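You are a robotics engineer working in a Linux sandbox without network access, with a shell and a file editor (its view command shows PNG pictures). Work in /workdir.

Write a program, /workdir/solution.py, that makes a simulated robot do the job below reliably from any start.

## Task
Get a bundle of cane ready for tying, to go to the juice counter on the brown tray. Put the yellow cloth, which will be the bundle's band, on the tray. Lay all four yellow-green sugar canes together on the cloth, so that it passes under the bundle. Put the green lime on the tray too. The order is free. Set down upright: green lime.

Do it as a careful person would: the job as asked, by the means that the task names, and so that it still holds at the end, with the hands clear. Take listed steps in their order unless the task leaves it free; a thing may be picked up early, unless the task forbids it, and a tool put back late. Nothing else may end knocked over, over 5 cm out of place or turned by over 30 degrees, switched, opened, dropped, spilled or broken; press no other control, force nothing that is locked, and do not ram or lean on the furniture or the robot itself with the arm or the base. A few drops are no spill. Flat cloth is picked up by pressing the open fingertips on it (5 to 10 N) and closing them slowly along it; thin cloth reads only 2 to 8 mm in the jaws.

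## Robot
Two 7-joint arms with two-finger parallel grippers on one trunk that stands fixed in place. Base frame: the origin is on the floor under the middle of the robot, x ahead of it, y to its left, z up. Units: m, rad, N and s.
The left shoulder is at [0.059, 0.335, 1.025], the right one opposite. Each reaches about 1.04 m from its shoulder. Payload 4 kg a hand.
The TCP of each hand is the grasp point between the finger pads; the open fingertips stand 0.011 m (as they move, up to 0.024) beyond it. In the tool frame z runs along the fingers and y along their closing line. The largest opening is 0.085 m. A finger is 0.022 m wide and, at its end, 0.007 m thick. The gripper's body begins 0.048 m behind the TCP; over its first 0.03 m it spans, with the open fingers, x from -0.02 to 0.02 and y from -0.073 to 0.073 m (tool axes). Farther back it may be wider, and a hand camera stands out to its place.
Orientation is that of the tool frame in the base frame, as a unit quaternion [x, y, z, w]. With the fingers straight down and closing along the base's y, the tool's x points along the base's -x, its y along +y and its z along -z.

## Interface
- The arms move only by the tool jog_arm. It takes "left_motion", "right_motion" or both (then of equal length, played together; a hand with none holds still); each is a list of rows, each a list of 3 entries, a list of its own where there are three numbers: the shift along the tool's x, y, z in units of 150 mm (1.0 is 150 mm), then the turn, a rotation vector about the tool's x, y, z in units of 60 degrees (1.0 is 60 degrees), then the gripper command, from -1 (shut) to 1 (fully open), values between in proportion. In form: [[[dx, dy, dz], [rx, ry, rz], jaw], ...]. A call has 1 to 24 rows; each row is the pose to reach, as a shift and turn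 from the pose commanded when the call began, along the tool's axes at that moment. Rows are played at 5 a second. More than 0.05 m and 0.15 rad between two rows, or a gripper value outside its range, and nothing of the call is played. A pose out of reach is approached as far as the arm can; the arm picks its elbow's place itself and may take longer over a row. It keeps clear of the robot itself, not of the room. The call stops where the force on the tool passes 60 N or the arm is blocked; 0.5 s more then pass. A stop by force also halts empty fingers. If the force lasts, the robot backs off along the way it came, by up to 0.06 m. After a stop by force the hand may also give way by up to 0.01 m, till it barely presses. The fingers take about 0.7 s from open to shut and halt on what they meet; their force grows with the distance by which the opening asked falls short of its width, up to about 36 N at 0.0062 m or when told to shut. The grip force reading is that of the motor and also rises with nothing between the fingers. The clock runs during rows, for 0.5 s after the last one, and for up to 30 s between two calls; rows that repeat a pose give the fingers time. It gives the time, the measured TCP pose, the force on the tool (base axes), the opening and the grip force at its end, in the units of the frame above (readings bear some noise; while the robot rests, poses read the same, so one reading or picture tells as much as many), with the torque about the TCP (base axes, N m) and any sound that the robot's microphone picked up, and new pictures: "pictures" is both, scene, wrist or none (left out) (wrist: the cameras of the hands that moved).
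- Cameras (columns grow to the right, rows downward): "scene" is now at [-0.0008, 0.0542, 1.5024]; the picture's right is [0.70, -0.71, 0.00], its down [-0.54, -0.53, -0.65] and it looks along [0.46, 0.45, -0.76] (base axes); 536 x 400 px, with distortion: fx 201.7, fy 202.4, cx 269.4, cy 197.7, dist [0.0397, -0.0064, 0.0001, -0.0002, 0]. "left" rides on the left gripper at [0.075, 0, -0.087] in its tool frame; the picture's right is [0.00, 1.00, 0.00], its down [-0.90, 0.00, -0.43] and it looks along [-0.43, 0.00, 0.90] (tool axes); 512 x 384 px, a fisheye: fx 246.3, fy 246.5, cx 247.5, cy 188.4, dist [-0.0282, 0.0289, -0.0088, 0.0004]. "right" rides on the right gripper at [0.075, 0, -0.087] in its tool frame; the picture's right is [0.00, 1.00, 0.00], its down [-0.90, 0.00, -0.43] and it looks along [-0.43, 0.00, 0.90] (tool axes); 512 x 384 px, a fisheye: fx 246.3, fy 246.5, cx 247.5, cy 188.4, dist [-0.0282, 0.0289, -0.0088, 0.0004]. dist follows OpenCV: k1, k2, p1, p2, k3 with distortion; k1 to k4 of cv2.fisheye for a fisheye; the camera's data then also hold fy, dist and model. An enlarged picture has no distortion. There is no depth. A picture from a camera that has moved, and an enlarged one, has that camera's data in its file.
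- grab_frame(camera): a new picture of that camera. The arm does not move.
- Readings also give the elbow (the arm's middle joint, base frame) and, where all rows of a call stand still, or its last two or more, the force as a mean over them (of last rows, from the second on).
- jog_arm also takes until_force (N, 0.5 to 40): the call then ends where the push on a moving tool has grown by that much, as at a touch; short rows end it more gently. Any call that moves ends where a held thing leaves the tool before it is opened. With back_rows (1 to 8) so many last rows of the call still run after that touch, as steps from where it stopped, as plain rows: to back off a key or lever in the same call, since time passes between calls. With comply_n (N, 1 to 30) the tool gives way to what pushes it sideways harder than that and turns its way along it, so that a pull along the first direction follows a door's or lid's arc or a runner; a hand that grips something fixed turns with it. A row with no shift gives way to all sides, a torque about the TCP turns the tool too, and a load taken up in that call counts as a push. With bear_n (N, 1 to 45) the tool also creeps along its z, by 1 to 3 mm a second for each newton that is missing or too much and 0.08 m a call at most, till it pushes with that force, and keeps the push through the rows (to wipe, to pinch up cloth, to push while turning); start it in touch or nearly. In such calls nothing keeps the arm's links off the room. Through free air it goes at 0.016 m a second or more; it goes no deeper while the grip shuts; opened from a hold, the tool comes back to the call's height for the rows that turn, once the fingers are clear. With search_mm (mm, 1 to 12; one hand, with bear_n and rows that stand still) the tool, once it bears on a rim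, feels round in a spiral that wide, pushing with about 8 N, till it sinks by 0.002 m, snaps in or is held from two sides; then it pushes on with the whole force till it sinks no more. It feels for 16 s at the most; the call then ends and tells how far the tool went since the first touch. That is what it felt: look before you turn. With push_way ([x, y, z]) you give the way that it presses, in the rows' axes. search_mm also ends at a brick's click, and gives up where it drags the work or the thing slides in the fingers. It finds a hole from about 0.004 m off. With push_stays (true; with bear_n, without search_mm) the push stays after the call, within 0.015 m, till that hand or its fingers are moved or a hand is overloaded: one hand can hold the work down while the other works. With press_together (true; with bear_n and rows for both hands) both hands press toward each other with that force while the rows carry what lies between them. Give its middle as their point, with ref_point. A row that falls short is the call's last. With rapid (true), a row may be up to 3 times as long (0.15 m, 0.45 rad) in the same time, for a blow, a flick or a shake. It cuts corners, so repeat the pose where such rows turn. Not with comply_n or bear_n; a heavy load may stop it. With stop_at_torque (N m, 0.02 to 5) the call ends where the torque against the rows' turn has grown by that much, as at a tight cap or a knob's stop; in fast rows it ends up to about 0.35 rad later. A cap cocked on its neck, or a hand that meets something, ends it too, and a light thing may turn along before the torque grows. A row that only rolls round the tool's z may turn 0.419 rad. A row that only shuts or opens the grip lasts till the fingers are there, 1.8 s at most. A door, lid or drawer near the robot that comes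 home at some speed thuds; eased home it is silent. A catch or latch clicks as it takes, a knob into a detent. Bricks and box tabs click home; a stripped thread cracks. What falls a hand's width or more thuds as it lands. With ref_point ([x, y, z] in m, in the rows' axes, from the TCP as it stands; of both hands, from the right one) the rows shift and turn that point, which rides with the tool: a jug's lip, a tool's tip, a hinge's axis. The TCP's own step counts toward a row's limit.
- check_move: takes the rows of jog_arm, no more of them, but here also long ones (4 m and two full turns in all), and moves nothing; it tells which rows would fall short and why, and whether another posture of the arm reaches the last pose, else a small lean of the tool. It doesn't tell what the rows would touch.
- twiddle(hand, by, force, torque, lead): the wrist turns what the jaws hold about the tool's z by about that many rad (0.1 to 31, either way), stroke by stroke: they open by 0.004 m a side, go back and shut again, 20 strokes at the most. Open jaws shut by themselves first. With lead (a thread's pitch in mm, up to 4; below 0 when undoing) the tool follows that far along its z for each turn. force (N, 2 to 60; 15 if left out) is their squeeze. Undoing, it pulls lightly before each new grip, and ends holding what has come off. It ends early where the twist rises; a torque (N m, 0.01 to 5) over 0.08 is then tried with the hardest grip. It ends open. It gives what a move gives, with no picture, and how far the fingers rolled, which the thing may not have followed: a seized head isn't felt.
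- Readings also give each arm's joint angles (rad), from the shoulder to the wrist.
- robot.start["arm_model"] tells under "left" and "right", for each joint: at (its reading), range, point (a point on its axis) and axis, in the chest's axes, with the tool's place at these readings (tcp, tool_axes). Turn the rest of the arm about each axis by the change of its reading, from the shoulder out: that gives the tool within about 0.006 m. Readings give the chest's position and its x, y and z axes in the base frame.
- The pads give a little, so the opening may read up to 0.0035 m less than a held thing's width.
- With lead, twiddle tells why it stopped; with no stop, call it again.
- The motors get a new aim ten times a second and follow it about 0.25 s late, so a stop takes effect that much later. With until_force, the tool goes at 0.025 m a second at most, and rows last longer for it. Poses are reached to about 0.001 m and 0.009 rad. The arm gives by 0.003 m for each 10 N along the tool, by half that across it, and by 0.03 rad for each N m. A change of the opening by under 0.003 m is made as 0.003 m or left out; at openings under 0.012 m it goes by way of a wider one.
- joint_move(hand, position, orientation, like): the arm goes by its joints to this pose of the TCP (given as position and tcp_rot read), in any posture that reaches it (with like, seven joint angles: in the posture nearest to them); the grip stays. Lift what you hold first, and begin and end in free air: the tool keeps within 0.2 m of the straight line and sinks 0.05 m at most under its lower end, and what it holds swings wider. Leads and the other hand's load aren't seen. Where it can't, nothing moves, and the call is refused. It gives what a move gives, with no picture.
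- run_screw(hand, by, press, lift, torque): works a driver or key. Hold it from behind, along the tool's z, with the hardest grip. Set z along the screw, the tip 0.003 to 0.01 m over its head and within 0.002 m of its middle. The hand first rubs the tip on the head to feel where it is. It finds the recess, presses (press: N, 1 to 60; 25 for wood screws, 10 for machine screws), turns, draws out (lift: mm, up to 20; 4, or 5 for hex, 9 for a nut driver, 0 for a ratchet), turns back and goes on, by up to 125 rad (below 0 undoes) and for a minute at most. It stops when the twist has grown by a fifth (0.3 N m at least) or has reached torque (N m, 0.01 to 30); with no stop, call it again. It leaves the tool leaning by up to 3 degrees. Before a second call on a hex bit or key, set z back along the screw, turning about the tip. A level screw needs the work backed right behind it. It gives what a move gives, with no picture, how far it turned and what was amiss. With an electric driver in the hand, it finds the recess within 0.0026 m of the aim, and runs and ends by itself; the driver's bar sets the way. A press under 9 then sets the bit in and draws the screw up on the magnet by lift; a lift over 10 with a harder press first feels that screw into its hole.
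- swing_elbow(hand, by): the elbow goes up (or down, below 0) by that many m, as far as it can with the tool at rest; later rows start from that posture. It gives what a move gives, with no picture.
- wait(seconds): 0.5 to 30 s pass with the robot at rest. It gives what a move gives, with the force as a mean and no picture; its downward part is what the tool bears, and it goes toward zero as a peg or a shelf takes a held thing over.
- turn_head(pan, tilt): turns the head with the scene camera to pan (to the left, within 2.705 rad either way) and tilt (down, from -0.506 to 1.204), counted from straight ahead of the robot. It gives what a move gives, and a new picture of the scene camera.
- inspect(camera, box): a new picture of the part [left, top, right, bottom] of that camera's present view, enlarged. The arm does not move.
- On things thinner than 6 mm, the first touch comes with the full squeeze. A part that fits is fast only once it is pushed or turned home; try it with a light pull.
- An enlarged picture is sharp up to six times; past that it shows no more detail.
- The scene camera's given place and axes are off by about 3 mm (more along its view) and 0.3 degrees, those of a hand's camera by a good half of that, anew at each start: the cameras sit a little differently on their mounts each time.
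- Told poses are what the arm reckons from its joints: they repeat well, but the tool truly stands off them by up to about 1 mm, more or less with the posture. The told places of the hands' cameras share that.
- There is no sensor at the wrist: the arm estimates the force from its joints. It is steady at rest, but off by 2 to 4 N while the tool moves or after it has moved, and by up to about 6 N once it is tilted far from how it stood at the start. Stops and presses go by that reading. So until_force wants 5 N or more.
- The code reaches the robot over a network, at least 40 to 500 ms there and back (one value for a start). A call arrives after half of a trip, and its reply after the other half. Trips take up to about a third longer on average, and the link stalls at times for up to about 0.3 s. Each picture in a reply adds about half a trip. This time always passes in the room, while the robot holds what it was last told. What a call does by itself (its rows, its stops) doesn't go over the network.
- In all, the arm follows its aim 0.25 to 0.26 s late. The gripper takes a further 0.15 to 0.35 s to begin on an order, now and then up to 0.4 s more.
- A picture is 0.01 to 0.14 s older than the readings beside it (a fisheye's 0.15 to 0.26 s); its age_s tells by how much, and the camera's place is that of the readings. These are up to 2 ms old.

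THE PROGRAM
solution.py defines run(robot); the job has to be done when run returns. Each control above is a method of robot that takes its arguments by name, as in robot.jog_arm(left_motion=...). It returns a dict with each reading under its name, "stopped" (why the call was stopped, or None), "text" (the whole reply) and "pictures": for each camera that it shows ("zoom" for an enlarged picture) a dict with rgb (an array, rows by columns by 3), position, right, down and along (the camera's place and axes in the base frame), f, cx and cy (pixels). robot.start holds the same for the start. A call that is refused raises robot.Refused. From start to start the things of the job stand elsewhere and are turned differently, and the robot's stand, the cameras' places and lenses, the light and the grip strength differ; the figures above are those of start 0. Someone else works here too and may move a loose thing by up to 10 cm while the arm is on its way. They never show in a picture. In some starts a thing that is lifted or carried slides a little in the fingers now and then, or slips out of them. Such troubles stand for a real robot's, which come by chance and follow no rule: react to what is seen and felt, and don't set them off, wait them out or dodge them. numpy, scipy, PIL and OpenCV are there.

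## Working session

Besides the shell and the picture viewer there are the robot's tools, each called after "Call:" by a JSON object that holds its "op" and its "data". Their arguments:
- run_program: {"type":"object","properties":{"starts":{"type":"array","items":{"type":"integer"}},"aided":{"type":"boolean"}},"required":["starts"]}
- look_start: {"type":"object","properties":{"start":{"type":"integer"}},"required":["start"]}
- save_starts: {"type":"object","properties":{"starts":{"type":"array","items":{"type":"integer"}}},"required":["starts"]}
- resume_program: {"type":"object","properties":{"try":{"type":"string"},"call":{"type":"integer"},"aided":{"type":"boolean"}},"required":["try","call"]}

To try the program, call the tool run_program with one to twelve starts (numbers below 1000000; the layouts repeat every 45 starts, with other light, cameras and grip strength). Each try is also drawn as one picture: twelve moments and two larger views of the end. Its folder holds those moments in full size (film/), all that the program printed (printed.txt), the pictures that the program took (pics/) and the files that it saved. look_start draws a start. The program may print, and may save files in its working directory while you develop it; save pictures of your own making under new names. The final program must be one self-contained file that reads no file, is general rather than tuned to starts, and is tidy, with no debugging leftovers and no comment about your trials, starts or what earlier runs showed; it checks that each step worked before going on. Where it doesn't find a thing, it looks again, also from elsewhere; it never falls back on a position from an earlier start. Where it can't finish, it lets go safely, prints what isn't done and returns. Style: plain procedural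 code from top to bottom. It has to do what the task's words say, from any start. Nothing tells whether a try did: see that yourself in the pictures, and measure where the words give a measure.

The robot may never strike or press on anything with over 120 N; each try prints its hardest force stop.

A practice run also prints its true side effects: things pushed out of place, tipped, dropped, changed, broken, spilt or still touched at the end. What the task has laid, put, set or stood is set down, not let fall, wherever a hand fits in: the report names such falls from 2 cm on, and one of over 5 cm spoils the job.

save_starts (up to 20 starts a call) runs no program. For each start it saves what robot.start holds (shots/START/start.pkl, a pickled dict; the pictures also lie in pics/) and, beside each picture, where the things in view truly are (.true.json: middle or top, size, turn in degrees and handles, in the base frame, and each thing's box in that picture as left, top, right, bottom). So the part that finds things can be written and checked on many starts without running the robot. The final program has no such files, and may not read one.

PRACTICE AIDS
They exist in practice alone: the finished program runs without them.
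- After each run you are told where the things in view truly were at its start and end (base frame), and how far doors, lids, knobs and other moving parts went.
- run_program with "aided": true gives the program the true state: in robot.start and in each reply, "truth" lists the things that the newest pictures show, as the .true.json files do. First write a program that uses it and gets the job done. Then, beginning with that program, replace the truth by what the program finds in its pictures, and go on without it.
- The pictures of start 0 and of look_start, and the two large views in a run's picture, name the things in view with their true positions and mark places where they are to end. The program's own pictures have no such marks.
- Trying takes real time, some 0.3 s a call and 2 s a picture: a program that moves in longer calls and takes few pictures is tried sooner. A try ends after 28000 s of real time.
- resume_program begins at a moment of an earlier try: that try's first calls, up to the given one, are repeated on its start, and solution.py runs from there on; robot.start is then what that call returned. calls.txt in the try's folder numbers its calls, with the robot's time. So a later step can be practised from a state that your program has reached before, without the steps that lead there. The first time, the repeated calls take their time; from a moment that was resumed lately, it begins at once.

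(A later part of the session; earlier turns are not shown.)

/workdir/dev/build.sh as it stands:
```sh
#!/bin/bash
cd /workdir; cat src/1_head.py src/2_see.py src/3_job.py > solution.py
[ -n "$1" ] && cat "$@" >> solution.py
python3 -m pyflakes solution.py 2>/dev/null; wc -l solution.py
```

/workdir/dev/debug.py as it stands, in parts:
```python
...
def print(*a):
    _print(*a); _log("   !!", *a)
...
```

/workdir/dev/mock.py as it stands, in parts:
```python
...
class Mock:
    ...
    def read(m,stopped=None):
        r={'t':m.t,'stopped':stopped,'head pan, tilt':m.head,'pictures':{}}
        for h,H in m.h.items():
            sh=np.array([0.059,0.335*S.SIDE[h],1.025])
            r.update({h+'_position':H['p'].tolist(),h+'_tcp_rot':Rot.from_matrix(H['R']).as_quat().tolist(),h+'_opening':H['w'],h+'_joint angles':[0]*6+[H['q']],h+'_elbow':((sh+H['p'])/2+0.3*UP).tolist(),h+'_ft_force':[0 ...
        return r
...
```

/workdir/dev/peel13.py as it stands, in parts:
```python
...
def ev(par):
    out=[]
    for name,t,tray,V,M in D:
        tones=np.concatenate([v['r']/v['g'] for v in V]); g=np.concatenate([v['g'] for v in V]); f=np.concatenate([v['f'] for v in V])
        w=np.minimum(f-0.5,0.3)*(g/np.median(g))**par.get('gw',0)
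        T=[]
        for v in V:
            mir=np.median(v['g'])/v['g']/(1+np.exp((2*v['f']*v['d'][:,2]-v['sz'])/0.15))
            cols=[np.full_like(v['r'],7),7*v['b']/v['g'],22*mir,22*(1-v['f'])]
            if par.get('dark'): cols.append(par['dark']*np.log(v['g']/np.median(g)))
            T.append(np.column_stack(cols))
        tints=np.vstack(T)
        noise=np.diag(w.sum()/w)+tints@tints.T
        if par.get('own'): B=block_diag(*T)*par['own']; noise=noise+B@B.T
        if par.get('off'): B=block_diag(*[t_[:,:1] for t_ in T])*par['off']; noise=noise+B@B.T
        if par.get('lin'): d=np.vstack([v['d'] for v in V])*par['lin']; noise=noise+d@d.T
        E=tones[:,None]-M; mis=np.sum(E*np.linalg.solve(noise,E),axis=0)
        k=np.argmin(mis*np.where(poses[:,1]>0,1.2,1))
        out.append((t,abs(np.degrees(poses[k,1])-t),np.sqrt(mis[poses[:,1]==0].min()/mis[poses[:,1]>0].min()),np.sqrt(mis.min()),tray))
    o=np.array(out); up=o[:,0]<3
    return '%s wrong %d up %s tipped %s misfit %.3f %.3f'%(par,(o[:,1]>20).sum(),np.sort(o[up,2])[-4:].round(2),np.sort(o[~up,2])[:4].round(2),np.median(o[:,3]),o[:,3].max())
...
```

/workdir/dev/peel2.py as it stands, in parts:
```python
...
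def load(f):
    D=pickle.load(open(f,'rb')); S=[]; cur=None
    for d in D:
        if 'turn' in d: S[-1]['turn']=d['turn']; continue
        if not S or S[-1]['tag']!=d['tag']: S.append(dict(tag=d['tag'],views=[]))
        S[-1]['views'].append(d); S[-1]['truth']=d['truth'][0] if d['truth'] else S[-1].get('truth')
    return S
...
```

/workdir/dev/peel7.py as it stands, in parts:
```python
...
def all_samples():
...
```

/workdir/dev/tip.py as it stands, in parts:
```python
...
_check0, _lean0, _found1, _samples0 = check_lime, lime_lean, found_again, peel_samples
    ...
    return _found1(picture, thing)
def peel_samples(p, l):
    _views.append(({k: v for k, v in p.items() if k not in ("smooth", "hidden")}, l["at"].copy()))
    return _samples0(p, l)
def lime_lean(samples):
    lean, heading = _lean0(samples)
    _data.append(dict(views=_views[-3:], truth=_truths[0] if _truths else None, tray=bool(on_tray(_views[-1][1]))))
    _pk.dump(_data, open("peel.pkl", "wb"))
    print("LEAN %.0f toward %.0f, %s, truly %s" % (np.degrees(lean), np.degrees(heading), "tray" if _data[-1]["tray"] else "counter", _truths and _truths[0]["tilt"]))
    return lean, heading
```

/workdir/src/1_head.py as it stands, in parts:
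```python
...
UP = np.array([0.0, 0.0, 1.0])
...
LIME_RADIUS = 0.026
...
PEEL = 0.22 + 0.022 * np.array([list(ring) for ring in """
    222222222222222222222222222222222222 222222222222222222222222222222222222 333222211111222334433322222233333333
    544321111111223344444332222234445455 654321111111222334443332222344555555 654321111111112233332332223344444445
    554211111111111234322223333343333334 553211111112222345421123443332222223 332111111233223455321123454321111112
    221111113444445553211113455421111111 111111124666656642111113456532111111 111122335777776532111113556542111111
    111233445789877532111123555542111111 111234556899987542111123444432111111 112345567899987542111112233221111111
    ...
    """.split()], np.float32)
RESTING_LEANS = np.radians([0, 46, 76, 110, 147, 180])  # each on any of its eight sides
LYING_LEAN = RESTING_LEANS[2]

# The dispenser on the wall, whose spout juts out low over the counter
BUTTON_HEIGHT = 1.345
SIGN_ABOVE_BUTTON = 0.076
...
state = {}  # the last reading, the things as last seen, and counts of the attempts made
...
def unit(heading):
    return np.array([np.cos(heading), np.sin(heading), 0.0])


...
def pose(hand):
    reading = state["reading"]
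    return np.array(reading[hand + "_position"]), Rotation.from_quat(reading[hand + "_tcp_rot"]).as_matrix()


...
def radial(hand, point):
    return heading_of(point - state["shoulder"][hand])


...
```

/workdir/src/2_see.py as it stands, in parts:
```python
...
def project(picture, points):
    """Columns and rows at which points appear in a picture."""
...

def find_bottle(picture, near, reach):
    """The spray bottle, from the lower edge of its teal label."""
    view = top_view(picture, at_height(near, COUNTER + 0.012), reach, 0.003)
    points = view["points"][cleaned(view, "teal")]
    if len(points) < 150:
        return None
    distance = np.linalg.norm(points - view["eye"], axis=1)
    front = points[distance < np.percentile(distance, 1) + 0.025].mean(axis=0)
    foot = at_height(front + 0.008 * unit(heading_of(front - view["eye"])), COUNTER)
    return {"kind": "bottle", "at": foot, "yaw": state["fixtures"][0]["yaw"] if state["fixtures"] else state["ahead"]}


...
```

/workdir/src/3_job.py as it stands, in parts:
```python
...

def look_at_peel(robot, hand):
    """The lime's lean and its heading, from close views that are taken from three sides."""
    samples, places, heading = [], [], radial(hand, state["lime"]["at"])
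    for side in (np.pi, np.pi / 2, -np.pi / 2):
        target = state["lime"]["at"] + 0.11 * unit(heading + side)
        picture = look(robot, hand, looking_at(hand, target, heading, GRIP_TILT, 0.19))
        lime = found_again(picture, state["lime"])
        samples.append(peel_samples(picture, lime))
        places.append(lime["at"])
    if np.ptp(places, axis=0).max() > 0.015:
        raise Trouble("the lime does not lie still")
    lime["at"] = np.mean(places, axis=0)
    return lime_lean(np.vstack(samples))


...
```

```bash
cd /workdir; python3 - <<'E'
s=open('dev/peel13.py').read()
s=s.replace("noise=np.diag(w.sum()/w)+tints@tints.T","noise=np.diag(w.sum()/w)+par.get('sh',1)*tints@tints.T")
s=s.replace("np.log(v['g']/np.median(g))","np.log(v['g']/np.median(v['g']))")
open('dev/peel13.py','w').write(s)
E
OMP_NUM_THREADS=1 timeout 570 python3 dev/peel13.py "[{'sh':0,'own':1},{'sh':0,'own':1,'dark':7},{'sh':0,'own':1,'dark':3},{'sh':0,'own':0.6,'dark':7},{'sh':0,'own':1.5,'dark':7},{'sh':0,'own':1,'dark':7,'gw':0.5},{'sh':0,'own':1,'dark':7,'gw':1},{'sh':0,'own':1,'gw':1}]"
```

```text
{'sh': 0, 'own': 1} wrong 0 up [0.86 0.91 0.92 0.95] tipped [1.33 1.45 1.5  1.52] misfit 0.011 0.023
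{'sh': 0, 'own': 1, 'dark': 7} wrong 0 up [0.82 0.83 0.87 0.89] tipped [1.38 1.46 1.51 1.51] misfit 0.010 0.020
{'sh': 0, 'own': 1, 'dark': 3} wrong 0 up [0.85 0.88 0.9  0.92] tipped [1.34 1.45 1.5  1.52] misfit 0.011 0.022
{'sh': 0, 'own': 0.6, 'dark': 7} wrong 0 up [0.88 0.88 0.9  0.93] tipped [1.25 1.43 1.48 1.49] misfit 0.011 0.022
{'sh': 0, 'own': 1.5, 'dark': 7} wrong 0 up [0.77 0.78 0.84 0.85] tipped [1.49 1.51 1.52 1.52] misfit 0.010 0.019
{'sh': 0, 'own': 1, 'dark': 7, 'gw': 0.5} wrong 0 up [0.81 0.81 0.83 0.88] tipped [1.42 1.44 1.52 1.58] misfit 0.010 0.019
{'sh': 0, 'own': 1, 'dark': 7, 'gw': 1} wrong 0 up [0.81 0.82 0.83 0.88] tipped [1.37 1.46 1.52 1.67] misfit 0.010 0.019
{'sh': 0, 'own': 1, 'gw': 1} wrong 0 up [0.83 0.84 0.88 0.89] tipped [1.39 1.41 1.54 1.57] misfit 0.010 0.019
```

```bash
cd /workdir; cat dev/tip.py; cp -r src dev/src_038; python3 - <<'E'
h=open('src/1_head.py').read()
h=h.replace('''RESTING_LEANS = np.radians([0, 46, 76, 110, 147, 180])  # each on any of its eight sides
LYING_LEAN = RESTING_LEANS[2]
''','''RESTING_LEANS = np.radians([0, 46, 76, 110, 147, 180])
LYING_LEAN = RESTING_LEANS[2]
RESTING_POSES = np.array(list(product(  # the lean's heading, the lean, and which of its eight sides is down
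    np.radians(np.arange(0, 360, 5)), RESTING_LEANS, np.pi / 8 * np.arange(1, 16, 2))))
''')
open('src/1_head.py','w').write(h)
s=open('src/2_see.py').read()
a=s.index('def peel_samples'); b=s.index('def find_bottle')
s=s[:a]+'''def peel_tones(directions):
    """The tones that the peel would have in these directions, with a column for each resting pose."""
    x, y, z = (directions @ Rotation.from_euler("ZYZ", RESTING_POSES).as_matrix()).astype(np.float32).T
    cell = np.pi / len(PEEL)
    columns, rows = (np.arctan2(-y, -x) / cell - 0.5) % PEEL.shape[1], np.arctan2(np.hypot(x, y), z) / cell - 0.5
    return cv2.remap(np.hstack([PEEL, PEEL]), columns, rows, cv2.INTER_LINEAR, borderMode=cv2.BORDER_REPLICATE)


def peel_misfits(picture, lime):
    """How badly each of the lime's resting poses fits the patches on its peel.

    The light, the gloss, the mirrored tray and the shade tint the peel in known ways, which count for little.
    """
    directions = Rotation.random(600, 0).apply(UP)
    sight = (picture["position"] - lime["at"]) / np.linalg.norm(picture["position"] - lime["at"])
    directions = directions[directions @ sight > 0.6]
    facing = directions @ sight - 0.05
    points = lime["at"] + (LIME_RADIUS - 0.0015) * directions
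    columns, rows = (pixels[None].astype(np.float32) for pixels in project(picture, points))
    rgb = cv2.remap(cv2.GaussianBlur(picture["smooth"], (0, 0), 3), columns, rows, cv2.INTER_LINEAR)[0]
    red, green, gloss = (rgb * np.exp([-picture["cast"][0], 0, -picture["cast"][1]])).T ** 2.2
    red, green = red - gloss, np.maximum(green - gloss, 1)
    shade = np.median(green) / green
    mirrored = shade / (1 + np.exp((2 * facing * directions[:, 2] - sight[2]) / 0.15))
    tints = 7 * np.column_stack([np.ones_like(red), gloss / green, np.log(shade), 3 * mirrored, 3 * (1 - facing)])
    weights = np.minimum(facing - 0.5, 0.3)
    errors = (red / green)[:, None] - peel_tones(directions)
    return np.sum(errors * np.linalg.solve(np.diag(weights.sum() / weights) + tints @ tints.T, errors), axis=0)


'''+s[b:]
open('src/2_see.py','w').write(s)
j=open('src/3_job.py').read()
j=j.replace('''    samples, places, heading = [], [], radial(hand, state["lime"]["at"])''','''    misfits, places, heading = 0, [], radial(hand, state["lime"]["at"])''')
j=j.replace('''        samples.append(peel_samples(picture, lime))
''','''        misfits += peel_misfits(picture, lime)
''')
j=j.replace('''    return lime_lean(np.vstack(samples))
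''','''    misfits[RESTING_POSES[:, 1] > 0] *= 1.2  # upright is the likeliest
    toward, lean, _ = RESTING_POSES[misfits.argmin()]
    return lean, toward
''')
open('src/3_job.py','w').write(j)
E
sh dev/build.sh; head -20 dev/peel2.py
```

```text
# ---- development: tip the lime on purpose, and keep the peel views
import pickle as _pk
_data, _tips, _truths, _views = [], [0], [], []
_check0, _lean0, _found1, _samples0 = check_lime, lime_lean, found_again, peel_samples
def check_lime(robot):
    if _tips[0]:
        return _check0(robot)
    _tips[0] = 1; rng = np.random.default_rng(int(_re.search(r"start(\d+)", _os.getcwd()).group(1))); placer = state["placer"]
    look_at_peel(robot, placer)
    hand, place = turning_place(state["lime"]); bring(robot, state["lime"], place)
    move(robot, {placer: way_to(placer, standby(placer))})
    for _ in range(rng.choice([1, 2, 2])):
        untwist(robot, hand); look_at_peel(robot, hand)
        tilt_lime(robot, hand, place, rng.uniform(-np.pi, np.pi), rng.choice([0.65, 1.15]))
    print("TIPPED ON PURPOSE")
def found_again(picture, thing):
    _truths[:] = [t for t in state["reading"].get("truth", []) if t["name"] == "green lime"] or _truths
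    return _found1(picture, thing)
def peel_samples(p, l):
    _views.append(({k: v for k, v in p.items() if k not in ("smooth", "hidden")}, l["at"].copy()))
    return _samples0(p, l)
def lime_lean(samples):
    lean, heading = _lean0(samples)
    _data.append(dict(views=_views[-3:], truth=_truths[0] if _truths else None, tray=bool(on_tray(_views[-1][1]))))
    _pk.dump(_data, open("peel.pkl", "wb"))
    print("LEAN %.0f toward %.0f, %s, truly %s" % (np.degrees(lean), np.degrees(heading), "tray" if _data[-1]["tray"] else "counter", _truths and _truths[0]["tilt"]))
    return lean, heading
1405 solution.py
import pickle,sys
exec(open('/workdir/dev/rp.py').read())
def load(f):
    D=pickle.load(open(f,'rb')); S=[]; cur=None
    for d in D:
        if 'turn' in d: S[-1]['turn']=d['turn']; continue
        if not S or S[-1]['tag']!=d['tag']: S.append(dict(tag=d['tag'],views=[]))
        S[-1]['views'].append(d); S[-1]['truth']=d['truth'][0] if d['truth'] else S[-1].get('truth')
    return S
def fib(n):
    i=np.arange(n)+0.5; z=1-2*i/n; a=np.pi*(1+5**0.5)*i; r=np.sqrt(1-z*z); return np.column_stack([r*np.cos(a),r*np.sin(a),z])
def sample(P,c,W,R=0.0245,sig=0.002):
    pts=c+R*W; s=P['position']-pts; D=np.linalg.norm(s,axis=-1); cos=np.sum(s*W,-1)/D
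    u,v=(a.astype(np.float32).reshape(-1,1) for a in project(P,pts))
    rgb=cv2.remap(cv2.GaussianBlur(P['rgb'].astype(np.float32),(0,0),sig*P['f']/D.mean()),u,v,cv2.INTER_LINEAR).reshape(*W.shape)
    l=(rgb*np.exp([-P['cast'][0],0,-P['cast'][1]])/255)**2.2
    return (l[...,0]-l[...,2])/np.maximum(l[...,1]-l[...,2],1e-4),cos,rgb
def col(a): return cv2.applyColorMap(np.clip((a-0.18)/0.3*255,0,255).astype(np.uint8),cv2.COLORMAP_VIRIDIS)
if __name__=='__main__':
    S=load(sys.argv[1]); rows=[]
```

```bash
cd /workdir; python3 - <<'E'
t=open('dev/tip.py').read()
t=t.replace("_check0, _lean0, _found1, _samples0 = check_lime, lime_lean, found_again, peel_samples","_check0, _lean0, _found1, _samples0 = check_lime, look_at_peel, found_again, peel_misfits")
t=t.replace("def peel_samples(p, l)","def peel_misfits(p, l)").replace("def lime_lean(samples):\n    lean, heading = _lean0(samples)","def look_at_peel(robot, hand):\n    lean, heading = _lean0(robot, hand)")
open('dev/tip.py','w').write(t)
# a logger of the peel views alone
a=t.index('def check_lime'); b=t.index('def found_again')
open('dev/peel_log.py','w').write(t[:a]+t[b:])
E
cat > dev/peel14.py <<'E'
import sys,time; sys.path.insert(0,'dev')
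from peel7 import *
S=all_samples(); RS=pickle.load(open('/tmp/map2.pkl','rb'))[3]; old=pickle.load(open('/tmp/obs.pkl','rb')); RS={o['name']:R for o,R in zip(old,RS)}
out=[]
for s in S:
    t=time.time(); mis=sum(peel_misfits(dict(P,smooth=cv2.GaussianBlur(P['rgb'].astype(np.float32),(0,0),0.6)),{'at':c}) for P,c in s['views']); dt=time.time()-t
    up=RESTING_POSES[:,1]==0; head,lean,_=RESTING_POSES[(mis*np.where(up,1,1.2)).argmin()]
    R=RS.get(s['name']); top=np.cos(lean)*UP+np.sin(lean)*unit(head)
    err=np.degrees(np.arccos(np.clip(top@R[:,2],-1,1))) if R is not None else abs(np.degrees(lean)-s['truth']['tilt'])
    out.append((s['truth']['tilt'],err,np.sqrt(mis[up].min()/mis[~up].min())))
    if err>20: print('  wrong',s['name'],s['tray'],s['truth']['tilt'],np.degrees(lean),err)
o=np.array(out); print(len(o),'err med %.0f max %.0f'%(np.median(o[:,1]),o[:,1].max()),np.sort(o[o[:,0]<3,2])[-4:].round(2),np.sort(o[o[:,0]>3,2])[:4].round(2),dt)
E
python3 dev/peel14.py; sh dev/build.sh dev/debug.py dev/peel_log.py
```

```text
151 err med 0 max 8 [0.77 0.77 0.82 0.84] [1.52 1.52 1.54 1.54] 0.10308647155761719
1474 solution.py
```

Call:
{"op": "run_program", "data": {"starts": [315,316,318,321,322,324,326,328,330,332,336,341], "aided": true}}

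```text
start 315: the program ran to its end; ended at 262 s after 101 calls; force stops 0; side effects: none; picture: runs/039_start315/film.png
truly, at the start (base frame, m): yellow wiping cloth middle [0.459, 0.456, 0.901], its own corners [[0.3, 0.459, 0.901], [0.45, 0.301, 0.902], [0.61, 0.452, 0.901], [0.46, 0.61, 0.902]], 100% lying open; tray1 top [0.226, 0.707, 0.904], turned -135.0 degrees; sugar cane middle [0.643, 0.417, 0.914], turned -45.0 degrees; sugar cane middle [0.689, 0.371, 0.914], turned -45.0 degrees; sugar cane middle [0.735, 0.325, 0.914], turned -45.0 degrees; sugar cane middle [0.778, 0.283, 0.914], turned -45.0 degrees; green lime middle [0.82, 0.568, 0.926], turned 142.0 degrees; serving tray middle [0.226, 0.707, 0.909], turned -135.0 degrees; spray bottle middle [0.668, 0.739, 1.035], turned -45.0 degrees; kitchen scale tare button middle [0.427, 0.802, 0.919], slid to -0.0 (shut 0.0, open 0.002)
truly, at the end (base frame, m): yellow wiping cloth middle [0.267, 0.669, 0.905], its own corners [[0.114, 0.657, 0.905], [0.258, 0.522, 0.906], [0.41, 0.681, 0.905], [0.269, 0.811, 0.906]], 93% lying open; tray1 top [0.226, 0.707, 0.904], turned -135.0 degrees; sugar cane middle [0.233, 0.7, 0.919], turned -45.0 degrees; sugar cane middle [0.254, 0.68, 0.919], turned -45.0 degrees; sugar cane middle [0.275, 0.66, 0.919], turned -45.0 degrees; sugar cane middle [0.296, 0.64, 0.919], turned -45.0 degrees; green lime middle [0.168, 0.828, 0.93], turned -135.0 degrees; serving tray middle [0.226, 0.707, 0.909], turned -135.0 degrees; kitchen scale tare button middle [0.427, 0.802, 0.919], slid to -0.0 (shut 0.0, open 0.002); washed lettuce middle [-0.095, 0.937, 0.93], turned -64.0 degrees; kitchen scale middle [0.449, 0.902, 0.909], turned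 -45.0 degrees; side plate middle [-0.095, 0.937, 0.91], turned 72.0 degrees; vegetable bench top drawer middle [0.223, 0.718, 0.717], slid to 0.0 (shut 0.0, open 0.432); salad spinner crank middle [0.231, 1.105, 0.938], turned to 0.0 degrees (shut 0.0, open 360.0)
truly, parts that move: kitchen scale tare button slides from 0 (shut) to 2 (open) mm: -0 at the start, -0 to -0 on the way, -0 at the end; vegetable bench top drawer slides from 0 (shut) to 432 (open) mm: 0 at the start, 0 to 0 on the way, 0 at the end; salad spinner crank turns from 0 (shut) to 360 (open) degrees: 0 at the start, 0 to 0 on the way, 0 at the end; spray bottle trigger turns from 0 (shut) to 20 (open) degrees: -0 at the start, -0 to -0 on the way, -0 at the end; sanitiser dispenser button slides from 0 (shut) to 4 (open) mm: -0 at the start, -0 to -0 on the way, -0 at the end; salad spinner basket turns from 0 (shut) to 360 (open) degrees: 0 at the start, 0 to 0 on the way, 0 at the end; salad spinner lid turns from 0 (shut) to 85 (open) degrees: -0 at the start, -0 to -0 on the way, -0 at the end
LEAN 0 toward 25, tray, truly 0
done

start 316: the program ran to its end; ended at 356 s after 131 calls; force stops 0; side effects: none; picture: runs/039_start316/film.png
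truly, at the start (base frame, m): yellow wiping cloth middle [0.647, 0.048, 0.901], its own corners [[0.536, 0.162, 0.901], [0.531, -0.056, 0.902], [0.751, -0.062, 0.901], [0.756, 0.156, 0.902]], 100% lying open; tray1 top [0.66, 0.39, 0.904], turned 180.0 degrees; sugar cane middle [0.75, -0.11, 0.914], turned -90.0 degrees; sugar cane middle [0.75, -0.175, 0.914], turned -90.0 degrees; sugar cane middle [0.75, -0.24, 0.914], turned -90.0 degrees; sugar cane middle [0.75, -0.3, 0.914], turned -90.0 degrees; green lime middle [0.955, -0.115, 0.926], turned -139.0 degrees; serving tray middle [0.66, 0.39, 0.909], turned 180.0 degrees
truly, at the end (base frame, m): yellow wiping cloth middle [0.66, 0.323, 0.905], its own corners [[0.542, 0.418, 0.905], [0.55, 0.229, 0.906], [0.77, 0.231, 0.905], [0.76, 0.423, 0.905]], 91% lying open; tray1 top [0.66, 0.39, 0.904], turned 180.0 degrees; sugar cane middle [0.662, 0.367, 0.919], turned -89.0 degrees; sugar cane middle [0.664, 0.338, 0.919], turned -89.0 degrees; sugar cane middle [0.664, 0.308, 0.919], turned -90.0 degrees; sugar cane middle [0.663, 0.28, 0.919], turned -90.0 degrees; green lime middle [0.703, 0.516, 0.93], turned -102.0 degrees; washed lettuce middle [0.595, 0.78, 0.93], turned -109.0 degrees; side plate middle [0.595, 0.78, 0.91], turned 27.0 degrees; serving tray middle [0.66, 0.39, 0.909], turned 180.0 degrees
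truly, parts that move: kitchen scale tare button slides from 0 (shut) to 2 (open) mm: -0 at the start, -0 to -0 on the way, -0 at the end; vegetable bench top drawer slides from 0 (shut) to 432 (open) mm: 0 at the start, 0 to 0 on the way, 0 at the end; salad spinner crank turns from 0 (shut) to 360 (open) degrees: 0 at the start, 0 to 0 on the way, 0 at the end; sanitiser dispenser button slides from 0 (shut) to 4 (open) mm: -0 at the start, -0 to -0 on the way, -0 at the end; spray bottle trigger turns from 0 (shut) to 20 (open) degrees: -0 at the start, -0 to -0 on the way, -0 at the end; salad spinner basket turns from 0 (shut) to 360 (open) degrees: 0 at the start, 0 to 0 on the way, 0 at the end; salad spinner lid turns from 0 (shut) to 85 (open) degrees: -0 at the start, -0 to -0 on the way, -0 at the end
the left arm keeps its posture: it found no way there; nothing moved
the left hand fell short; looking again
LEAN 0 toward 15, tray, truly 0
done

start 318: the program ran to its end; ended at 358 s after 131 calls; force stops 0; side effects: none; picture: runs/039_start318/film.png
truly, at the start (base frame, m): yellow wiping cloth middle [0.697, -0.002, 0.901], its own corners [[0.586, 0.113, 0.901], [0.581, -0.105, 0.902], [0.801, -0.112, 0.901], [0.806, 0.106, 0.902]], 100% lying open; tray1 top [0.71, 0.34, 0.904], turned -180.0 degrees; sugar cane middle [0.8, -0.16, 0.914], turned -90.0 degrees; sugar cane middle [0.8, -0.225, 0.914], turned -90.0 degrees; sugar cane middle [0.8, -0.29, 0.914], turned -90.0 degrees; sugar cane middle [0.8, -0.35, 0.914], turned -90.0 degrees; green lime middle [0.95, 0.126, 0.926], turned 107.0 degrees; serving tray middle [0.71, 0.34, 0.909], turned -180.0 degrees
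truly, at the end (base frame, m): yellow wiping cloth middle [0.71, 0.279, 0.905], its own corners [[0.594, 0.37, 0.905], [0.598, 0.184, 0.906], [0.818, 0.185, 0.905], [0.812, 0.376, 0.906]], 90% lying open; tray1 top [0.71, 0.34, 0.904], turned 180.0 degrees; sugar cane middle [0.712, 0.329, 0.919], turned -89.0 degrees; sugar cane middle [0.711, 0.3, 0.919], turned -89.0 degrees; sugar cane middle [0.713, 0.271, 0.919], turned -89.0 degrees; sugar cane middle [0.712, 0.242, 0.919], turned -89.0 degrees; green lime middle [0.755, 0.467, 0.93], turned 124.0 degrees; washed lettuce middle [0.645, 0.73, 0.93], turned -109.0 degrees; side plate middle [0.645, 0.73, 0.91], turned 27.0 degrees; serving tray middle [0.71, 0.34, 0.909], turned 180.0 degrees
truly, parts that move: kitchen scale tare button slides from 0 (shut) to 2 (open) mm: -0 at the start, -0 to -0 on the way, -0 at the end; vegetable bench top drawer slides from 0 (shut) to 432 (open) mm: 0 at the start, 0 to 0 on the way, 0 at the end; salad spinner crank turns from 0 (shut) to 360 (open) degrees: 0 at the start, 0 to 0 on the way, 0 at the end; spray bottle trigger turns from 0 (shut) to 20 (open) degrees: -0 at the start, -0 to -0 on the way, -0 at the end; salad spinner basket turns from 0 (shut) to 360 (open) degrees: 0 at the start, 0 to 0 on the way, 0 at the end; salad spinner lid turns from 0 (shut) to 85 (open) degrees: -0 at the start, -0 to -0 on the way, -0 at the end; sanitiser dispenser button slides from 0 (shut) to 4 (open) mm: -0 at the start, -0 to -0 on the way, -0 at the end
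the lime is not where it was; looking again
LEAN 0 toward 10, tray, truly 0
done

start 321: the program ran to its end; ended at 320 s after 125 calls; force stops 0; side effects: none; picture: runs/039_start321/film.png
truly, at the start (base frame, m): yellow wiping cloth middle [0.647, -0.002, 0.901], its own corners [[0.536, 0.112, 0.901], [0.531, -0.106, 0.902], [0.751, -0.112, 0.901], [0.756, 0.106, 0.902]], 100% lying open; tray1 top [0.654, 0.361, 0.904], turned -173.0 degrees; sugar cane middle [0.75, -0.16, 0.914], turned -90.0 degrees; sugar cane middle [0.75, -0.225, 0.914], turned -90.0 degrees; sugar cane middle [0.75, -0.29, 0.914], turned -90.0 degrees; sugar cane middle [0.75, -0.35, 0.914], turned -90.0 degrees; green lime middle [0.872, -0.075, 0.926], turned -132.0 degrees; serving tray middle [0.654, 0.361, 0.909], turned -173.0 degrees
truly, at the end (base frame, m): yellow wiping cloth middle [0.66, 0.294, 0.905], its own corners [[0.532, 0.366, 0.905], [0.563, 0.188, 0.906], [0.781, 0.219, 0.905], [0.744, 0.404, 0.906]], 88% lying open; tray1 top [0.654, 0.361, 0.904], turned -173.0 degrees; sugar cane middle [0.659, 0.339, 0.919], turned -82.0 degrees; sugar cane middle [0.665, 0.31, 0.92], turned -82.0 degrees; sugar cane middle [0.667, 0.282, 0.919], turned -82.0 degrees; sugar cane middle [0.67, 0.253, 0.919], turned -82.0 degrees; green lime middle [0.681, 0.488, 0.93], turned -90.0 degrees; washed lettuce middle [0.595, 0.73, 0.93], turned -109.0 degrees; side plate middle [0.595, 0.73, 0.91], turned 27.0 degrees; serving tray middle [0.654, 0.361, 0.909], turned -173.0 degrees
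truly, parts that move: kitchen scale tare button slides from 0 (shut) to 2 (open) mm: -0 at the start, -0 to -0 on the way, -0 at the end; vegetable bench top drawer slides from 0 (shut) to 432 (open) mm: 0 at the start, 0 to 0 on the way, 0 at the end; salad spinner crank turns from 0 (shut) to 360 (open) degrees: 0 at the start, 0 to 0 on the way, 0 at the end; vegetable bench middle drawer slides from 0 (shut) to 432 (open) mm: 0 at the start, 0 to 0 on the way, 0 at the end; spray bottle trigger turns from 0 (shut) to 20 (open) degrees: -0 at the start, -0 to -0 on the way, -0 at the end; sanitiser dispenser button slides from 0 (shut) to 4 (open) mm: -0 at the start, -0 to -0 on the way, -0 at the end; salad spinner basket turns from 0 (shut) to 360 (open) degrees: 0 at the start, 0 to 0 on the way, 0 at the end; salad spinner lid turns from 0 (shut) to 85 (open) degrees: -0 at the start, -0 to -0 on the way, -0 at the end
LEAN 0 toward 25, tray, truly 0
done

start 322: the program ran to its end; ended at 335 s after 122 calls; force stops 0; side effects: none; picture: runs/039_start322/film.png
truly, at the start (base frame, m): yellow wiping cloth middle [0.647, -0.052, 0.901], its own corners [[0.536, 0.062, 0.901], [0.531, -0.156, 0.902], [0.751, -0.162, 0.901], [0.756, 0.056, 0.902]], 100% lying open; tray1 top [0.658, 0.344, 0.904], turned -178.0 degrees; sugar cane middle [0.75, -0.21, 0.914], turned -90.0 degrees; sugar cane middle [0.75, -0.275, 0.914], turned -90.0 degrees; sugar cane middle [0.75, -0.34, 0.914], turned -90.0 degrees; sugar cane middle [0.75, -0.4, 0.914], turned -90.0 degrees; green lime middle [0.875, 0.111, 0.926], turned 106.0 degrees
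truly, at the end (base frame, m): yellow wiping cloth middle [0.66, 0.277, 0.906], its own corners [[0.542, 0.365, 0.905], [0.549, 0.19, 0.906], [0.769, 0.191, 0.905], [0.759, 0.373, 0.905]], 86% lying open; tray1 top [0.658, 0.344, 0.904], turned -178.0 degrees; sugar cane middle [0.659, 0.316, 0.919], turned -89.0 degrees; sugar cane middle [0.658, 0.288, 0.919], turned -89.0 degrees; sugar cane middle [0.661, 0.259, 0.919], turned -89.0 degrees; sugar cane middle [0.662, 0.229, 0.919], turned -89.0 degrees; green lime middle [0.702, 0.469, 0.93], turned 132.0 degrees; washed lettuce middle [0.595, 0.68, 0.93], turned -109.0 degrees; side plate middle [0.595, 0.68, 0.91], turned 27.0 degrees; serving tray middle [0.658, 0.344, 0.909], turned -178.0 degrees
truly, parts that move: kitchen scale tare button slides from 0 (shut) to 2 (open) mm: -0 at the start, -0 to -0 on the way, -0 at the end; vegetable bench top drawer slides from 0 (shut) to 432 (open) mm: 0 at the start, 0 to 0 on the way, 0 at the end; salad spinner crank turns from 0 (shut) to 360 (open) degrees: 0 at the start, 0 to 0 on the way, 0 at the end; spray bottle trigger turns from 0 (shut) to 20 (open) degrees: -0 at the start, -0 to -0 on the way, -0 at the end; salad spinner basket turns from 0 (shut) to 360 (open) degrees: 0 at the start, 0 to 0 on the way, 0 at the end; salad spinner lid turns from 0 (shut) to 85 (open) degrees: -0 at the start, -0 to -0 on the way, -0 at the end; vegetable bench middle drawer slides from 0 (shut) to 432 (open) mm: 0 at the start, 0 to 0 on the way, 0 at the end; sanitiser dispenser button slides from 0 (shut) to 4 (open) mm: -0 at the start, -0 to -0 on the way, -0 at the end
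LEAN 0 toward 25, tray, truly 0
done

start 324: the program ran to its end; ended at 315 s after 121 calls; force stops 0; side effects: none; picture: runs/039_start324/film.png
truly, at the start (base frame, m): yellow wiping cloth middle [0.647, -0.002, 0.901], its own corners [[0.536, 0.112, 0.901], [0.531, -0.106, 0.902], [0.751, -0.112, 0.901], [0.756, 0.106, 0.902]], 100% lying open; tray1 top [0.66, 0.34, 0.904], turned 180.0 degrees; sugar cane middle [0.75, -0.16, 0.914], turned -90.0 degrees; sugar cane middle [0.75, -0.225, 0.914], turned -90.0 degrees; sugar cane middle [0.75, -0.29, 0.914], turned -90.0 degrees; sugar cane middle [0.75, -0.35, 0.914], turned -90.0 degrees; green lime middle [0.822, 0.054, 0.926], turned -57.0 degrees
truly, at the end (base frame, m): yellow wiping cloth middle [0.66, 0.278, 0.906], its own corners [[0.545, 0.377, 0.905], [0.55, 0.182, 0.906], [0.77, 0.189, 0.905], [0.736, 0.337, 0.905]], 90% lying open; tray1 top [0.66, 0.34, 0.904], turned 180.0 degrees; sugar cane middle [0.66, 0.317, 0.919], turned -90.0 degrees; sugar cane middle [0.659, 0.288, 0.919], turned -90.0 degrees; sugar cane middle [0.661, 0.259, 0.919], turned -91.0 degrees; sugar cane middle [0.661, 0.228, 0.919], turned -91.0 degrees; green lime middle [0.706, 0.465, 0.93], turned -25.0 degrees; washed lettuce middle [0.595, 0.73, 0.93], turned -109.0 degrees; side plate middle [0.595, 0.73, 0.91], turned 27.0 degrees; serving tray middle [0.66, 0.34, 0.909], turned 180.0 degrees
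truly, parts that move: kitchen scale tare button slides from 0 (shut) to 2 (open) mm: -0 at the start, -0 to -0 on the way, -0 at the end; vegetable bench top drawer slides from 0 (shut) to 432 (open) mm: 0 at the start, 0 to 0 on the way, 0 at the end; spray bottle trigger turns from 0 (shut) to 20 (open) degrees: -0 at the start, -0 to -0 on the way, -0 at the end; salad spinner crank turns from 0 (shut) to 360 (open) degrees: 0 at the start, 0 to 0 on the way, 0 at the end; sanitiser dispenser button slides from 0 (shut) to 4 (open) mm: -0 at the start, -0 to -0 on the way, -0 at the end; salad spinner basket turns from 0 (shut) to 360 (open) degrees: 0 at the start, 0 to 0 on the way, 0 at the end; salad spinner lid turns from 0 (shut) to 85 (open) degrees: -0 at the start, -0 to -0 on the way, -0 at the end
LEAN 0 toward 0, tray, truly 0
done

start 326: the program ran to its end; ended at 325 s after 119 calls; force stops 0; side effects: none; picture: runs/039_start326/film.png
truly, at the start (base frame, m): yellow wiping cloth middle [0.697, 0.048, 0.901], its own corners [[0.586, 0.162, 0.901], [0.581, -0.056, 0.902], [0.801, -0.062, 0.901], [0.806, 0.156, 0.902]], 100% lying open; tray1 top [0.71, 0.39, 0.904], turned 180.0 degrees; sugar cane middle [0.8, -0.11, 0.914], turned -90.0 degrees; sugar cane middle [0.8, -0.175, 0.914], turned -90.0 degrees; sugar cane middle [0.8, -0.24, 0.914], turned -90.0 degrees; sugar cane middle [0.8, -0.3, 0.914], turned -90.0 degrees; green lime middle [0.941, -0.027, 0.926], turned 9.0 degrees
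truly, at the end (base frame, m): yellow wiping cloth middle [0.712, 0.329, 0.905], its own corners [[0.594, 0.416, 0.905], [0.602, 0.235, 0.906], [0.822, 0.238, 0.905], [0.81, 0.43, 0.906]], 89% lying open; tray1 top [0.71, 0.39, 0.904], turned 180.0 degrees; sugar cane middle [0.711, 0.377, 0.919], turned -91.0 degrees; sugar cane middle [0.712, 0.348, 0.919], turned -91.0 degrees; sugar cane middle [0.712, 0.319, 0.919], turned -91.0 degrees; sugar cane middle [0.711, 0.29, 0.919], turned -91.0 degrees; green lime middle [0.754, 0.517, 0.93], turned 46.0 degrees; washed lettuce middle [0.645, 0.78, 0.93], turned -109.0 degrees; side plate middle [0.645, 0.78, 0.91], turned 27.0 degrees; serving tray middle [0.71, 0.39, 0.909], turned 180.0 degrees
truly, parts that move: kitchen scale tare button slides from 0 (shut) to 2 (open) mm: -0 at the start, -0 to -0 on the way, -0 at the end; vegetable bench top drawer slides from 0 (shut) to 432 (open) mm: 0 at the start, 0 to 0 on the way, 0 at the end; spray bottle trigger turns from 0 (shut) to 20 (open) degrees: -0 at the start, -0 to -0 on the way, -0 at the end; salad spinner crank turns from 0 (shut) to 360 (open) degrees: 0 at the start, 0 to 0 on the way, 0 at the end; sanitiser dispenser button slides from 0 (shut) to 4 (open) mm: -0 at the start, -0 to -0 on the way, -0 at the end; salad spinner basket turns from 0 (shut) to 360 (open) degrees: 0 at the start, 0 to 0 on the way, 0 at the end; salad spinner lid turns from 0 (shut) to 85 (open) degrees: -0 at the start, -0 to -0 on the way, -0 at the end
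LEAN 0 toward 30, tray, truly 0
done

start 328: the program ran to its end; ended at 291 s after 115 calls; force stops 0; side effects: none; picture: runs/039_start328/film.png
truly, at the start (base frame, m): yellow wiping cloth middle [0.647, 0.048, 0.901], its own corners [[0.536, 0.162, 0.901], [0.531, -0.056, 0.902], [0.751, -0.062, 0.901], [0.756, 0.156, 0.902]], 100% lying open; tray1 top [0.647, 0.387, 0.904], turned 1.0 degrees; sugar cane middle [0.75, -0.11, 0.914], turned -90.0 degrees; sugar cane middle [0.75, -0.175, 0.914], turned -90.0 degrees; sugar cane middle [0.75, -0.24, 0.914], turned -90.0 degrees; sugar cane middle [0.75, -0.3, 0.914], turned -90.0 degrees; green lime middle [0.883, 0.161, 0.926], turned -97.0 degrees; serving tray middle [0.647, 0.387, 0.909], turned 1.0 degrees
truly, at the end (base frame, m): yellow wiping cloth middle [0.651, 0.326, 0.905], its own corners [[0.532, 0.418, 0.905], [0.54, 0.237, 0.906], [0.76, 0.235, 0.905], [0.75, 0.425, 0.906]], 89% lying open; tray1 top [0.647, 0.387, 0.904], turned 1.0 degrees; sugar cane middle [0.647, 0.37, 0.919], turned -90.0 degrees; sugar cane middle [0.649, 0.341, 0.919], turned -90.0 degrees; sugar cane middle [0.65, 0.313, 0.919], turned -90.0 degrees; sugar cane middle [0.653, 0.284, 0.919], turned -90.0 degrees; green lime middle [0.69, 0.514, 0.93], turned -70.0 degrees; washed lettuce middle [0.595, 0.78, 0.93], turned -109.0 degrees; side plate middle [0.595, 0.78, 0.91], turned 27.0 degrees; serving tray middle [0.647, 0.387, 0.909], turned 1.0 degrees
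truly, parts that move: kitchen scale tare button slides from 0 (shut) to 2 (open) mm: -0 at the start, -0 to -0 on the way, -0 at the end; vegetable bench top drawer slides from 0 (shut) to 432 (open) mm: 0 at the start, 0 to 0 on the way, 0 at the end; spray bottle trigger turns from 0 (shut) to 20 (open) degrees: -0 at the start, -0 to -0 on the way, -0 at the end; salad spinner crank turns from 0 (shut) to 360 (open) degrees: 0 at the start, 0 to 0 on the way, 0 at the end; sanitiser dispenser button slides from 0 (shut) to 4 (open) mm: -0 at the start, -0 to -0 on the way, -0 at the end; salad spinner basket turns from 0 (shut) to 360 (open) degrees: 0 at the start, 0 to 0 on the way, 0 at the end; salad spinner lid turns from 0 (shut) to 85 (open) degrees: -0 at the start, -0 to -0 on the way, -0 at the end
LEAN 0 toward 0, tray, truly 0
done

start 330: the program ran to its end; ended at 355 s after 133 calls; force stops 0; side effects: none; picture: runs/039_start330/film.png
truly, at the start (base frame, m): yellow wiping cloth middle [0.647, -0.002, 0.901], its own corners [[0.536, 0.112, 0.901], [0.531, -0.106, 0.902], [0.751, -0.112, 0.901], [0.756, 0.106, 0.902]], 100% lying open; tray1 top [0.66, 0.34, 0.904], turned 180.0 degrees; sugar cane middle [0.75, -0.16, 0.914], turned -90.0 degrees; sugar cane middle [0.75, -0.225, 0.914], turned -90.0 degrees; sugar cane middle [0.75, -0.29, 0.914], turned -90.0 degrees; sugar cane middle [0.75, -0.35, 0.914], turned -90.0 degrees; green lime middle [0.993, 0.162, 0.926], turned 40.0 degrees
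truly, at the end (base frame, m): yellow wiping cloth middle [0.63, 0.297, 0.905], its own corners [[0.527, 0.409, 0.905], [0.507, 0.217, 0.906], [0.725, 0.187, 0.905], [0.744, 0.381, 0.908]], 94% lying open; tray1 top [0.634, 0.353, 0.904], turned 174.0 degrees; sugar cane middle [0.634, 0.344, 0.919], turned -97.0 degrees; sugar cane middle [0.633, 0.316, 0.919], turned -97.0 degrees; sugar cane middle [0.63, 0.287, 0.919], turned -97.0 degrees; sugar cane middle [0.627, 0.259, 0.919], turned -97.0 degrees; green lime middle [0.704, 0.469, 0.93], turned 72.0 degrees; washed lettuce middle [0.595, 0.73, 0.93], turned -109.0 degrees; side plate middle [0.595, 0.73, 0.91], turned 27.0 degrees; serving tray middle [0.634, 0.353, 0.909], turned 174.0 degrees
truly, parts that move: kitchen scale tare button slides from 0 (shut) to 2 (open) mm: -0 at the start, -0 to -0 on the way, -0 at the end; vegetable bench top drawer slides from 0 (shut) to 432 (open) mm: 0 at the start, 0 to 0 on the way, 0 at the end; spray bottle trigger turns from 0 (shut) to 20 (open) degrees: -0 at the start, -0 to -0 on the way, -0 at the end; salad spinner crank turns from 0 (shut) to 360 (open) degrees: 0 at the start, 0 to 0 on the way, 0 at the end; salad spinner basket turns from 0 (shut) to 360 (open) degrees: 0 at the start, 0 to 0 on the way, 0 at the end; salad spinner lid turns from 0 (shut) to 85 (open) degrees: -0 at the start, -0 to -0 on the way, -0 at the end; vegetable bench middle drawer slides from 0 (shut) to 432 (open) mm: 0 at the start, 0 to 0 on the way, 0 at the end; sanitiser dispenser button slides from 0 (shut) to 4 (open) mm: -0 at the start, -0 to -0 on the way, -0 at the end
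the pinch caught no cloth; looking again
LEAN 0 toward 5, tray, truly 0
done

start 332: the program ran to its end; ended at 323 s after 125 calls; force stops 0; side effects: none; picture: runs/039_start332/film.png
truly, at the start (base frame, m): yellow wiping cloth middle [0.647, -0.052, 0.901], its own corners [[0.536, 0.062, 0.901], [0.531, -0.156, 0.902], [0.751, -0.162, 0.901], [0.756, 0.056, 0.902]], 100% lying open; tray1 top [0.66, 0.29, 0.904], turned 180.0 degrees; sugar cane middle [0.75, -0.21, 0.914], turned -90.0 degrees; sugar cane middle [0.75, -0.275, 0.914], turned -90.0 degrees; sugar cane middle [0.75, -0.34, 0.914], turned -90.0 degrees; sugar cane middle [0.75, -0.4, 0.914], turned -90.0 degrees; green lime middle [0.872, 0.027, 0.926], turned -131.0 degrees
truly, at the end (base frame, m): yellow wiping cloth middle [0.663, 0.231, 0.905], its own corners [[0.547, 0.329, 0.905], [0.553, 0.137, 0.906], [0.773, 0.142, 0.905], [0.765, 0.326, 0.908]], 90% lying open; tray1 top [0.66, 0.29, 0.904], turned 180.0 degrees; sugar cane middle [0.662, 0.279, 0.919], turned -91.0 degrees; sugar cane middle [0.666, 0.25, 0.919], turned -91.0 degrees; sugar cane middle [0.663, 0.222, 0.919], turned -91.0 degrees; sugar cane middle [0.665, 0.193, 0.919], turned -91.0 degrees; green lime middle [0.704, 0.413, 0.93], turned -105.0 degrees; washed lettuce middle [0.595, 0.68, 0.93], turned -109.0 degrees; side plate middle [0.595, 0.68, 0.91], turned 27.0 degrees; serving tray middle [0.66, 0.29, 0.909], turned 180.0 degrees
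truly, parts that move: kitchen scale tare button slides from 0 (shut) to 2 (open) mm: -0 at the start, -0 to -0 on the way, -0 at the end; vegetable bench top drawer slides from 0 (shut) to 432 (open) mm: 0 at the start, 0 to 0 on the way, 0 at the end; salad spinner crank turns from 0 (shut) to 360 (open) degrees: 0 at the start, 0 to 0 on the way, 0 at the end; spray bottle trigger turns from 0 (shut) to 20 (open) degrees: -0 at the start, -0 to -0 on the way, -0 at the end; sanitiser dispenser button slides from 0 (shut) to 4 (open) mm: -0 at the start, -0 to -0 on the way, -0 at the end; salad spinner basket turns from 0 (shut) to 360 (open) degrees: 0 at the start, 0 to 0 on the way, 0 at the end; salad spinner lid turns from 0 (shut) to 85 (open) degrees: -0 at the start, -0 to -0 on the way, -0 at the end
LEAN 0 toward 10, tray, truly 0
done

start 336: the program ran to its end; ended at 336 s after 127 calls; force stops 0; side effects: none; picture: runs/039_start336/film.png
truly, at the start (base frame, m): yellow wiping cloth middle [0.647, -0.002, 0.901], its own corners [[0.536, 0.112, 0.901], [0.531, -0.106, 0.902], [0.751, -0.112, 0.901], [0.756, 0.106, 0.902]], 100% lying open; tray1 top [0.66, 0.34, 0.904], turned 180.0 degrees; sugar cane middle [0.75, -0.16, 0.914], turned -90.0 degrees; sugar cane middle [0.75, -0.225, 0.914], turned -90.0 degrees; sugar cane middle [0.75, -0.29, 0.914], turned -90.0 degrees; sugar cane middle [0.75, -0.35, 0.914], turned -90.0 degrees; green lime middle [0.846, -0.057, 0.926], turned 109.0 degrees; serving tray middle [0.66, 0.34, 0.909], turned 180.0 degrees
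truly, at the end (base frame, m): yellow wiping cloth middle [0.661, 0.277, 0.905], its own corners [[0.545, 0.375, 0.905], [0.55, 0.18, 0.906], [0.77, 0.183, 0.905], [0.762, 0.378, 0.905]], 93% lying open; tray1 top [0.66, 0.34, 0.904], turned 180.0 degrees; sugar cane middle [0.661, 0.322, 0.919], turned -91.0 degrees; sugar cane middle [0.662, 0.293, 0.919], turned -91.0 degrees; sugar cane middle [0.663, 0.264, 0.919], turned -91.0 degrees; sugar cane middle [0.664, 0.235, 0.919], turned -91.0 degrees; green lime middle [0.705, 0.464, 0.93], turned 151.0 degrees; washed lettuce middle [0.595, 0.73, 0.93], turned -109.0 degrees; side plate middle [0.595, 0.73, 0.91], turned 27.0 degrees; serving tray middle [0.66, 0.34, 0.909], turned 180.0 degrees
truly, parts that move: kitchen scale tare button slides from 0 (shut) to 2 (open) mm: -0 at the start, -0 to -0 on the way, -0 at the end; vegetable bench top drawer slides from 0 (shut) to 432 (open) mm: 0 at the start, 0 to 0 on the way, 0 at the end; spray bottle trigger turns from 0 (shut) to 20 (open) degrees: -0 at the start, -0 to -0 on the way, -0 at the end; salad spinner crank turns from 0 (shut) to 360 (open) degrees: 0 at the start, 0 to 0 on the way, 0 at the end; sanitiser dispenser button slides from 0 (shut) to 4 (open) mm: -0 at the start, -0 to -0 on the way, -0 at the end; salad spinner basket turns from 0 (shut) to 360 (open) degrees: 0 at the start, 0 to 0 on the way, 0 at the end; salad spinner lid turns from 0 (shut) to 85 (open) degrees: -0 at the start, -0 to -0 on the way, -0 at the end
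LEAN 0 toward 40, tray, truly 0
done

start 341: the program ran to its end; ended at 455 s after 171 calls; force stops 0; side effects: none; picture: runs/039_start341/film.png
truly, at the start (base frame, m): yellow wiping cloth middle [0.647, -0.002, 0.901], its own corners [[0.536, 0.113, 0.901], [0.531, -0.105, 0.902], [0.751, -0.112, 0.901], [0.756, 0.106, 0.902]], 100% lying open; tray1 top [0.66, 0.34, 0.904], turned -180.0 degrees; sugar cane middle [0.75, -0.16, 0.914], turned -90.0 degrees; sugar cane middle [0.75, -0.225, 0.914], turned -90.0 degrees; sugar cane middle [0.75, -0.29, 0.914], turned -90.0 degrees; sugar cane middle [0.75, -0.35, 0.914], turned -90.0 degrees; green lime middle [0.948, -0.055, 0.926], turned -31.0 degrees
truly, at the end (base frame, m): yellow wiping cloth middle [0.663, 0.275, 0.905], its own corners [[0.551, 0.376, 0.905], [0.548, 0.184, 0.906], [0.768, 0.181, 0.905], [0.769, 0.369, 0.905]], 91% lying open; tray1 top [0.66, 0.34, 0.904], turned 180.0 degrees; sugar cane middle [0.659, 0.316, 0.919], turned -91.0 degrees; sugar cane middle [0.661, 0.287, 0.919], turned -91.0 degrees; sugar cane middle [0.662, 0.258, 0.919], turned -91.0 degrees; sugar cane middle [0.661, 0.23, 0.919], turned -91.0 degrees; green lime middle [0.706, 0.464, 0.93], turned 149.0 degrees; washed lettuce middle [0.595, 0.73, 0.93], turned -109.0 degrees; side plate middle [0.595, 0.73, 0.91], turned 27.0 degrees; serving tray middle [0.66, 0.34, 0.909], turned 180.0 degrees
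truly, parts that move: kitchen scale tare button slides from 0 (shut) to 2 (open) mm: -0 at the start, -0 to -0 on the way, -0 at the end; vegetable bench top drawer slides from 0 (shut) to 432 (open) mm: 0 at the start, 0 to 0 on the way, 0 at the end; salad spinner crank turns from 0 (shut) to 360 (open) degrees: 0 at the start, 0 to 0 on the way, 0 at the end; sanitiser dispenser button slides from 0 (shut) to 4 (open) mm: -0 at the start, -0 to -0 on the way, -0 at the end; spray bottle trigger turns from 0 (shut) to 20 (open) degrees: -0 at the start, -0 to -0 on the way, -0 at the end; salad spinner basket turns from 0 (shut) to 360 (open) degrees: 0 at the start, 0 to 0 on the way, 0 at the end; salad spinner lid turns from 0 (shut) to 85 (open) degrees: -0 at the start, -0 to -0 on the way, -0 at the end
the lime is not where it was; looking again
LEAN 46 toward 160, tray, truly 46
the lime lies tipped; standing it up
stopped in row 24 (left hand): the held thing left the tool; the commanded pose is now the measured one; looking again
LEAN 76 toward 215, counter, truly 76
LEAN 0 toward 35, counter, truly 0
LEAN 0 toward 40, tray, truly 0
done
```

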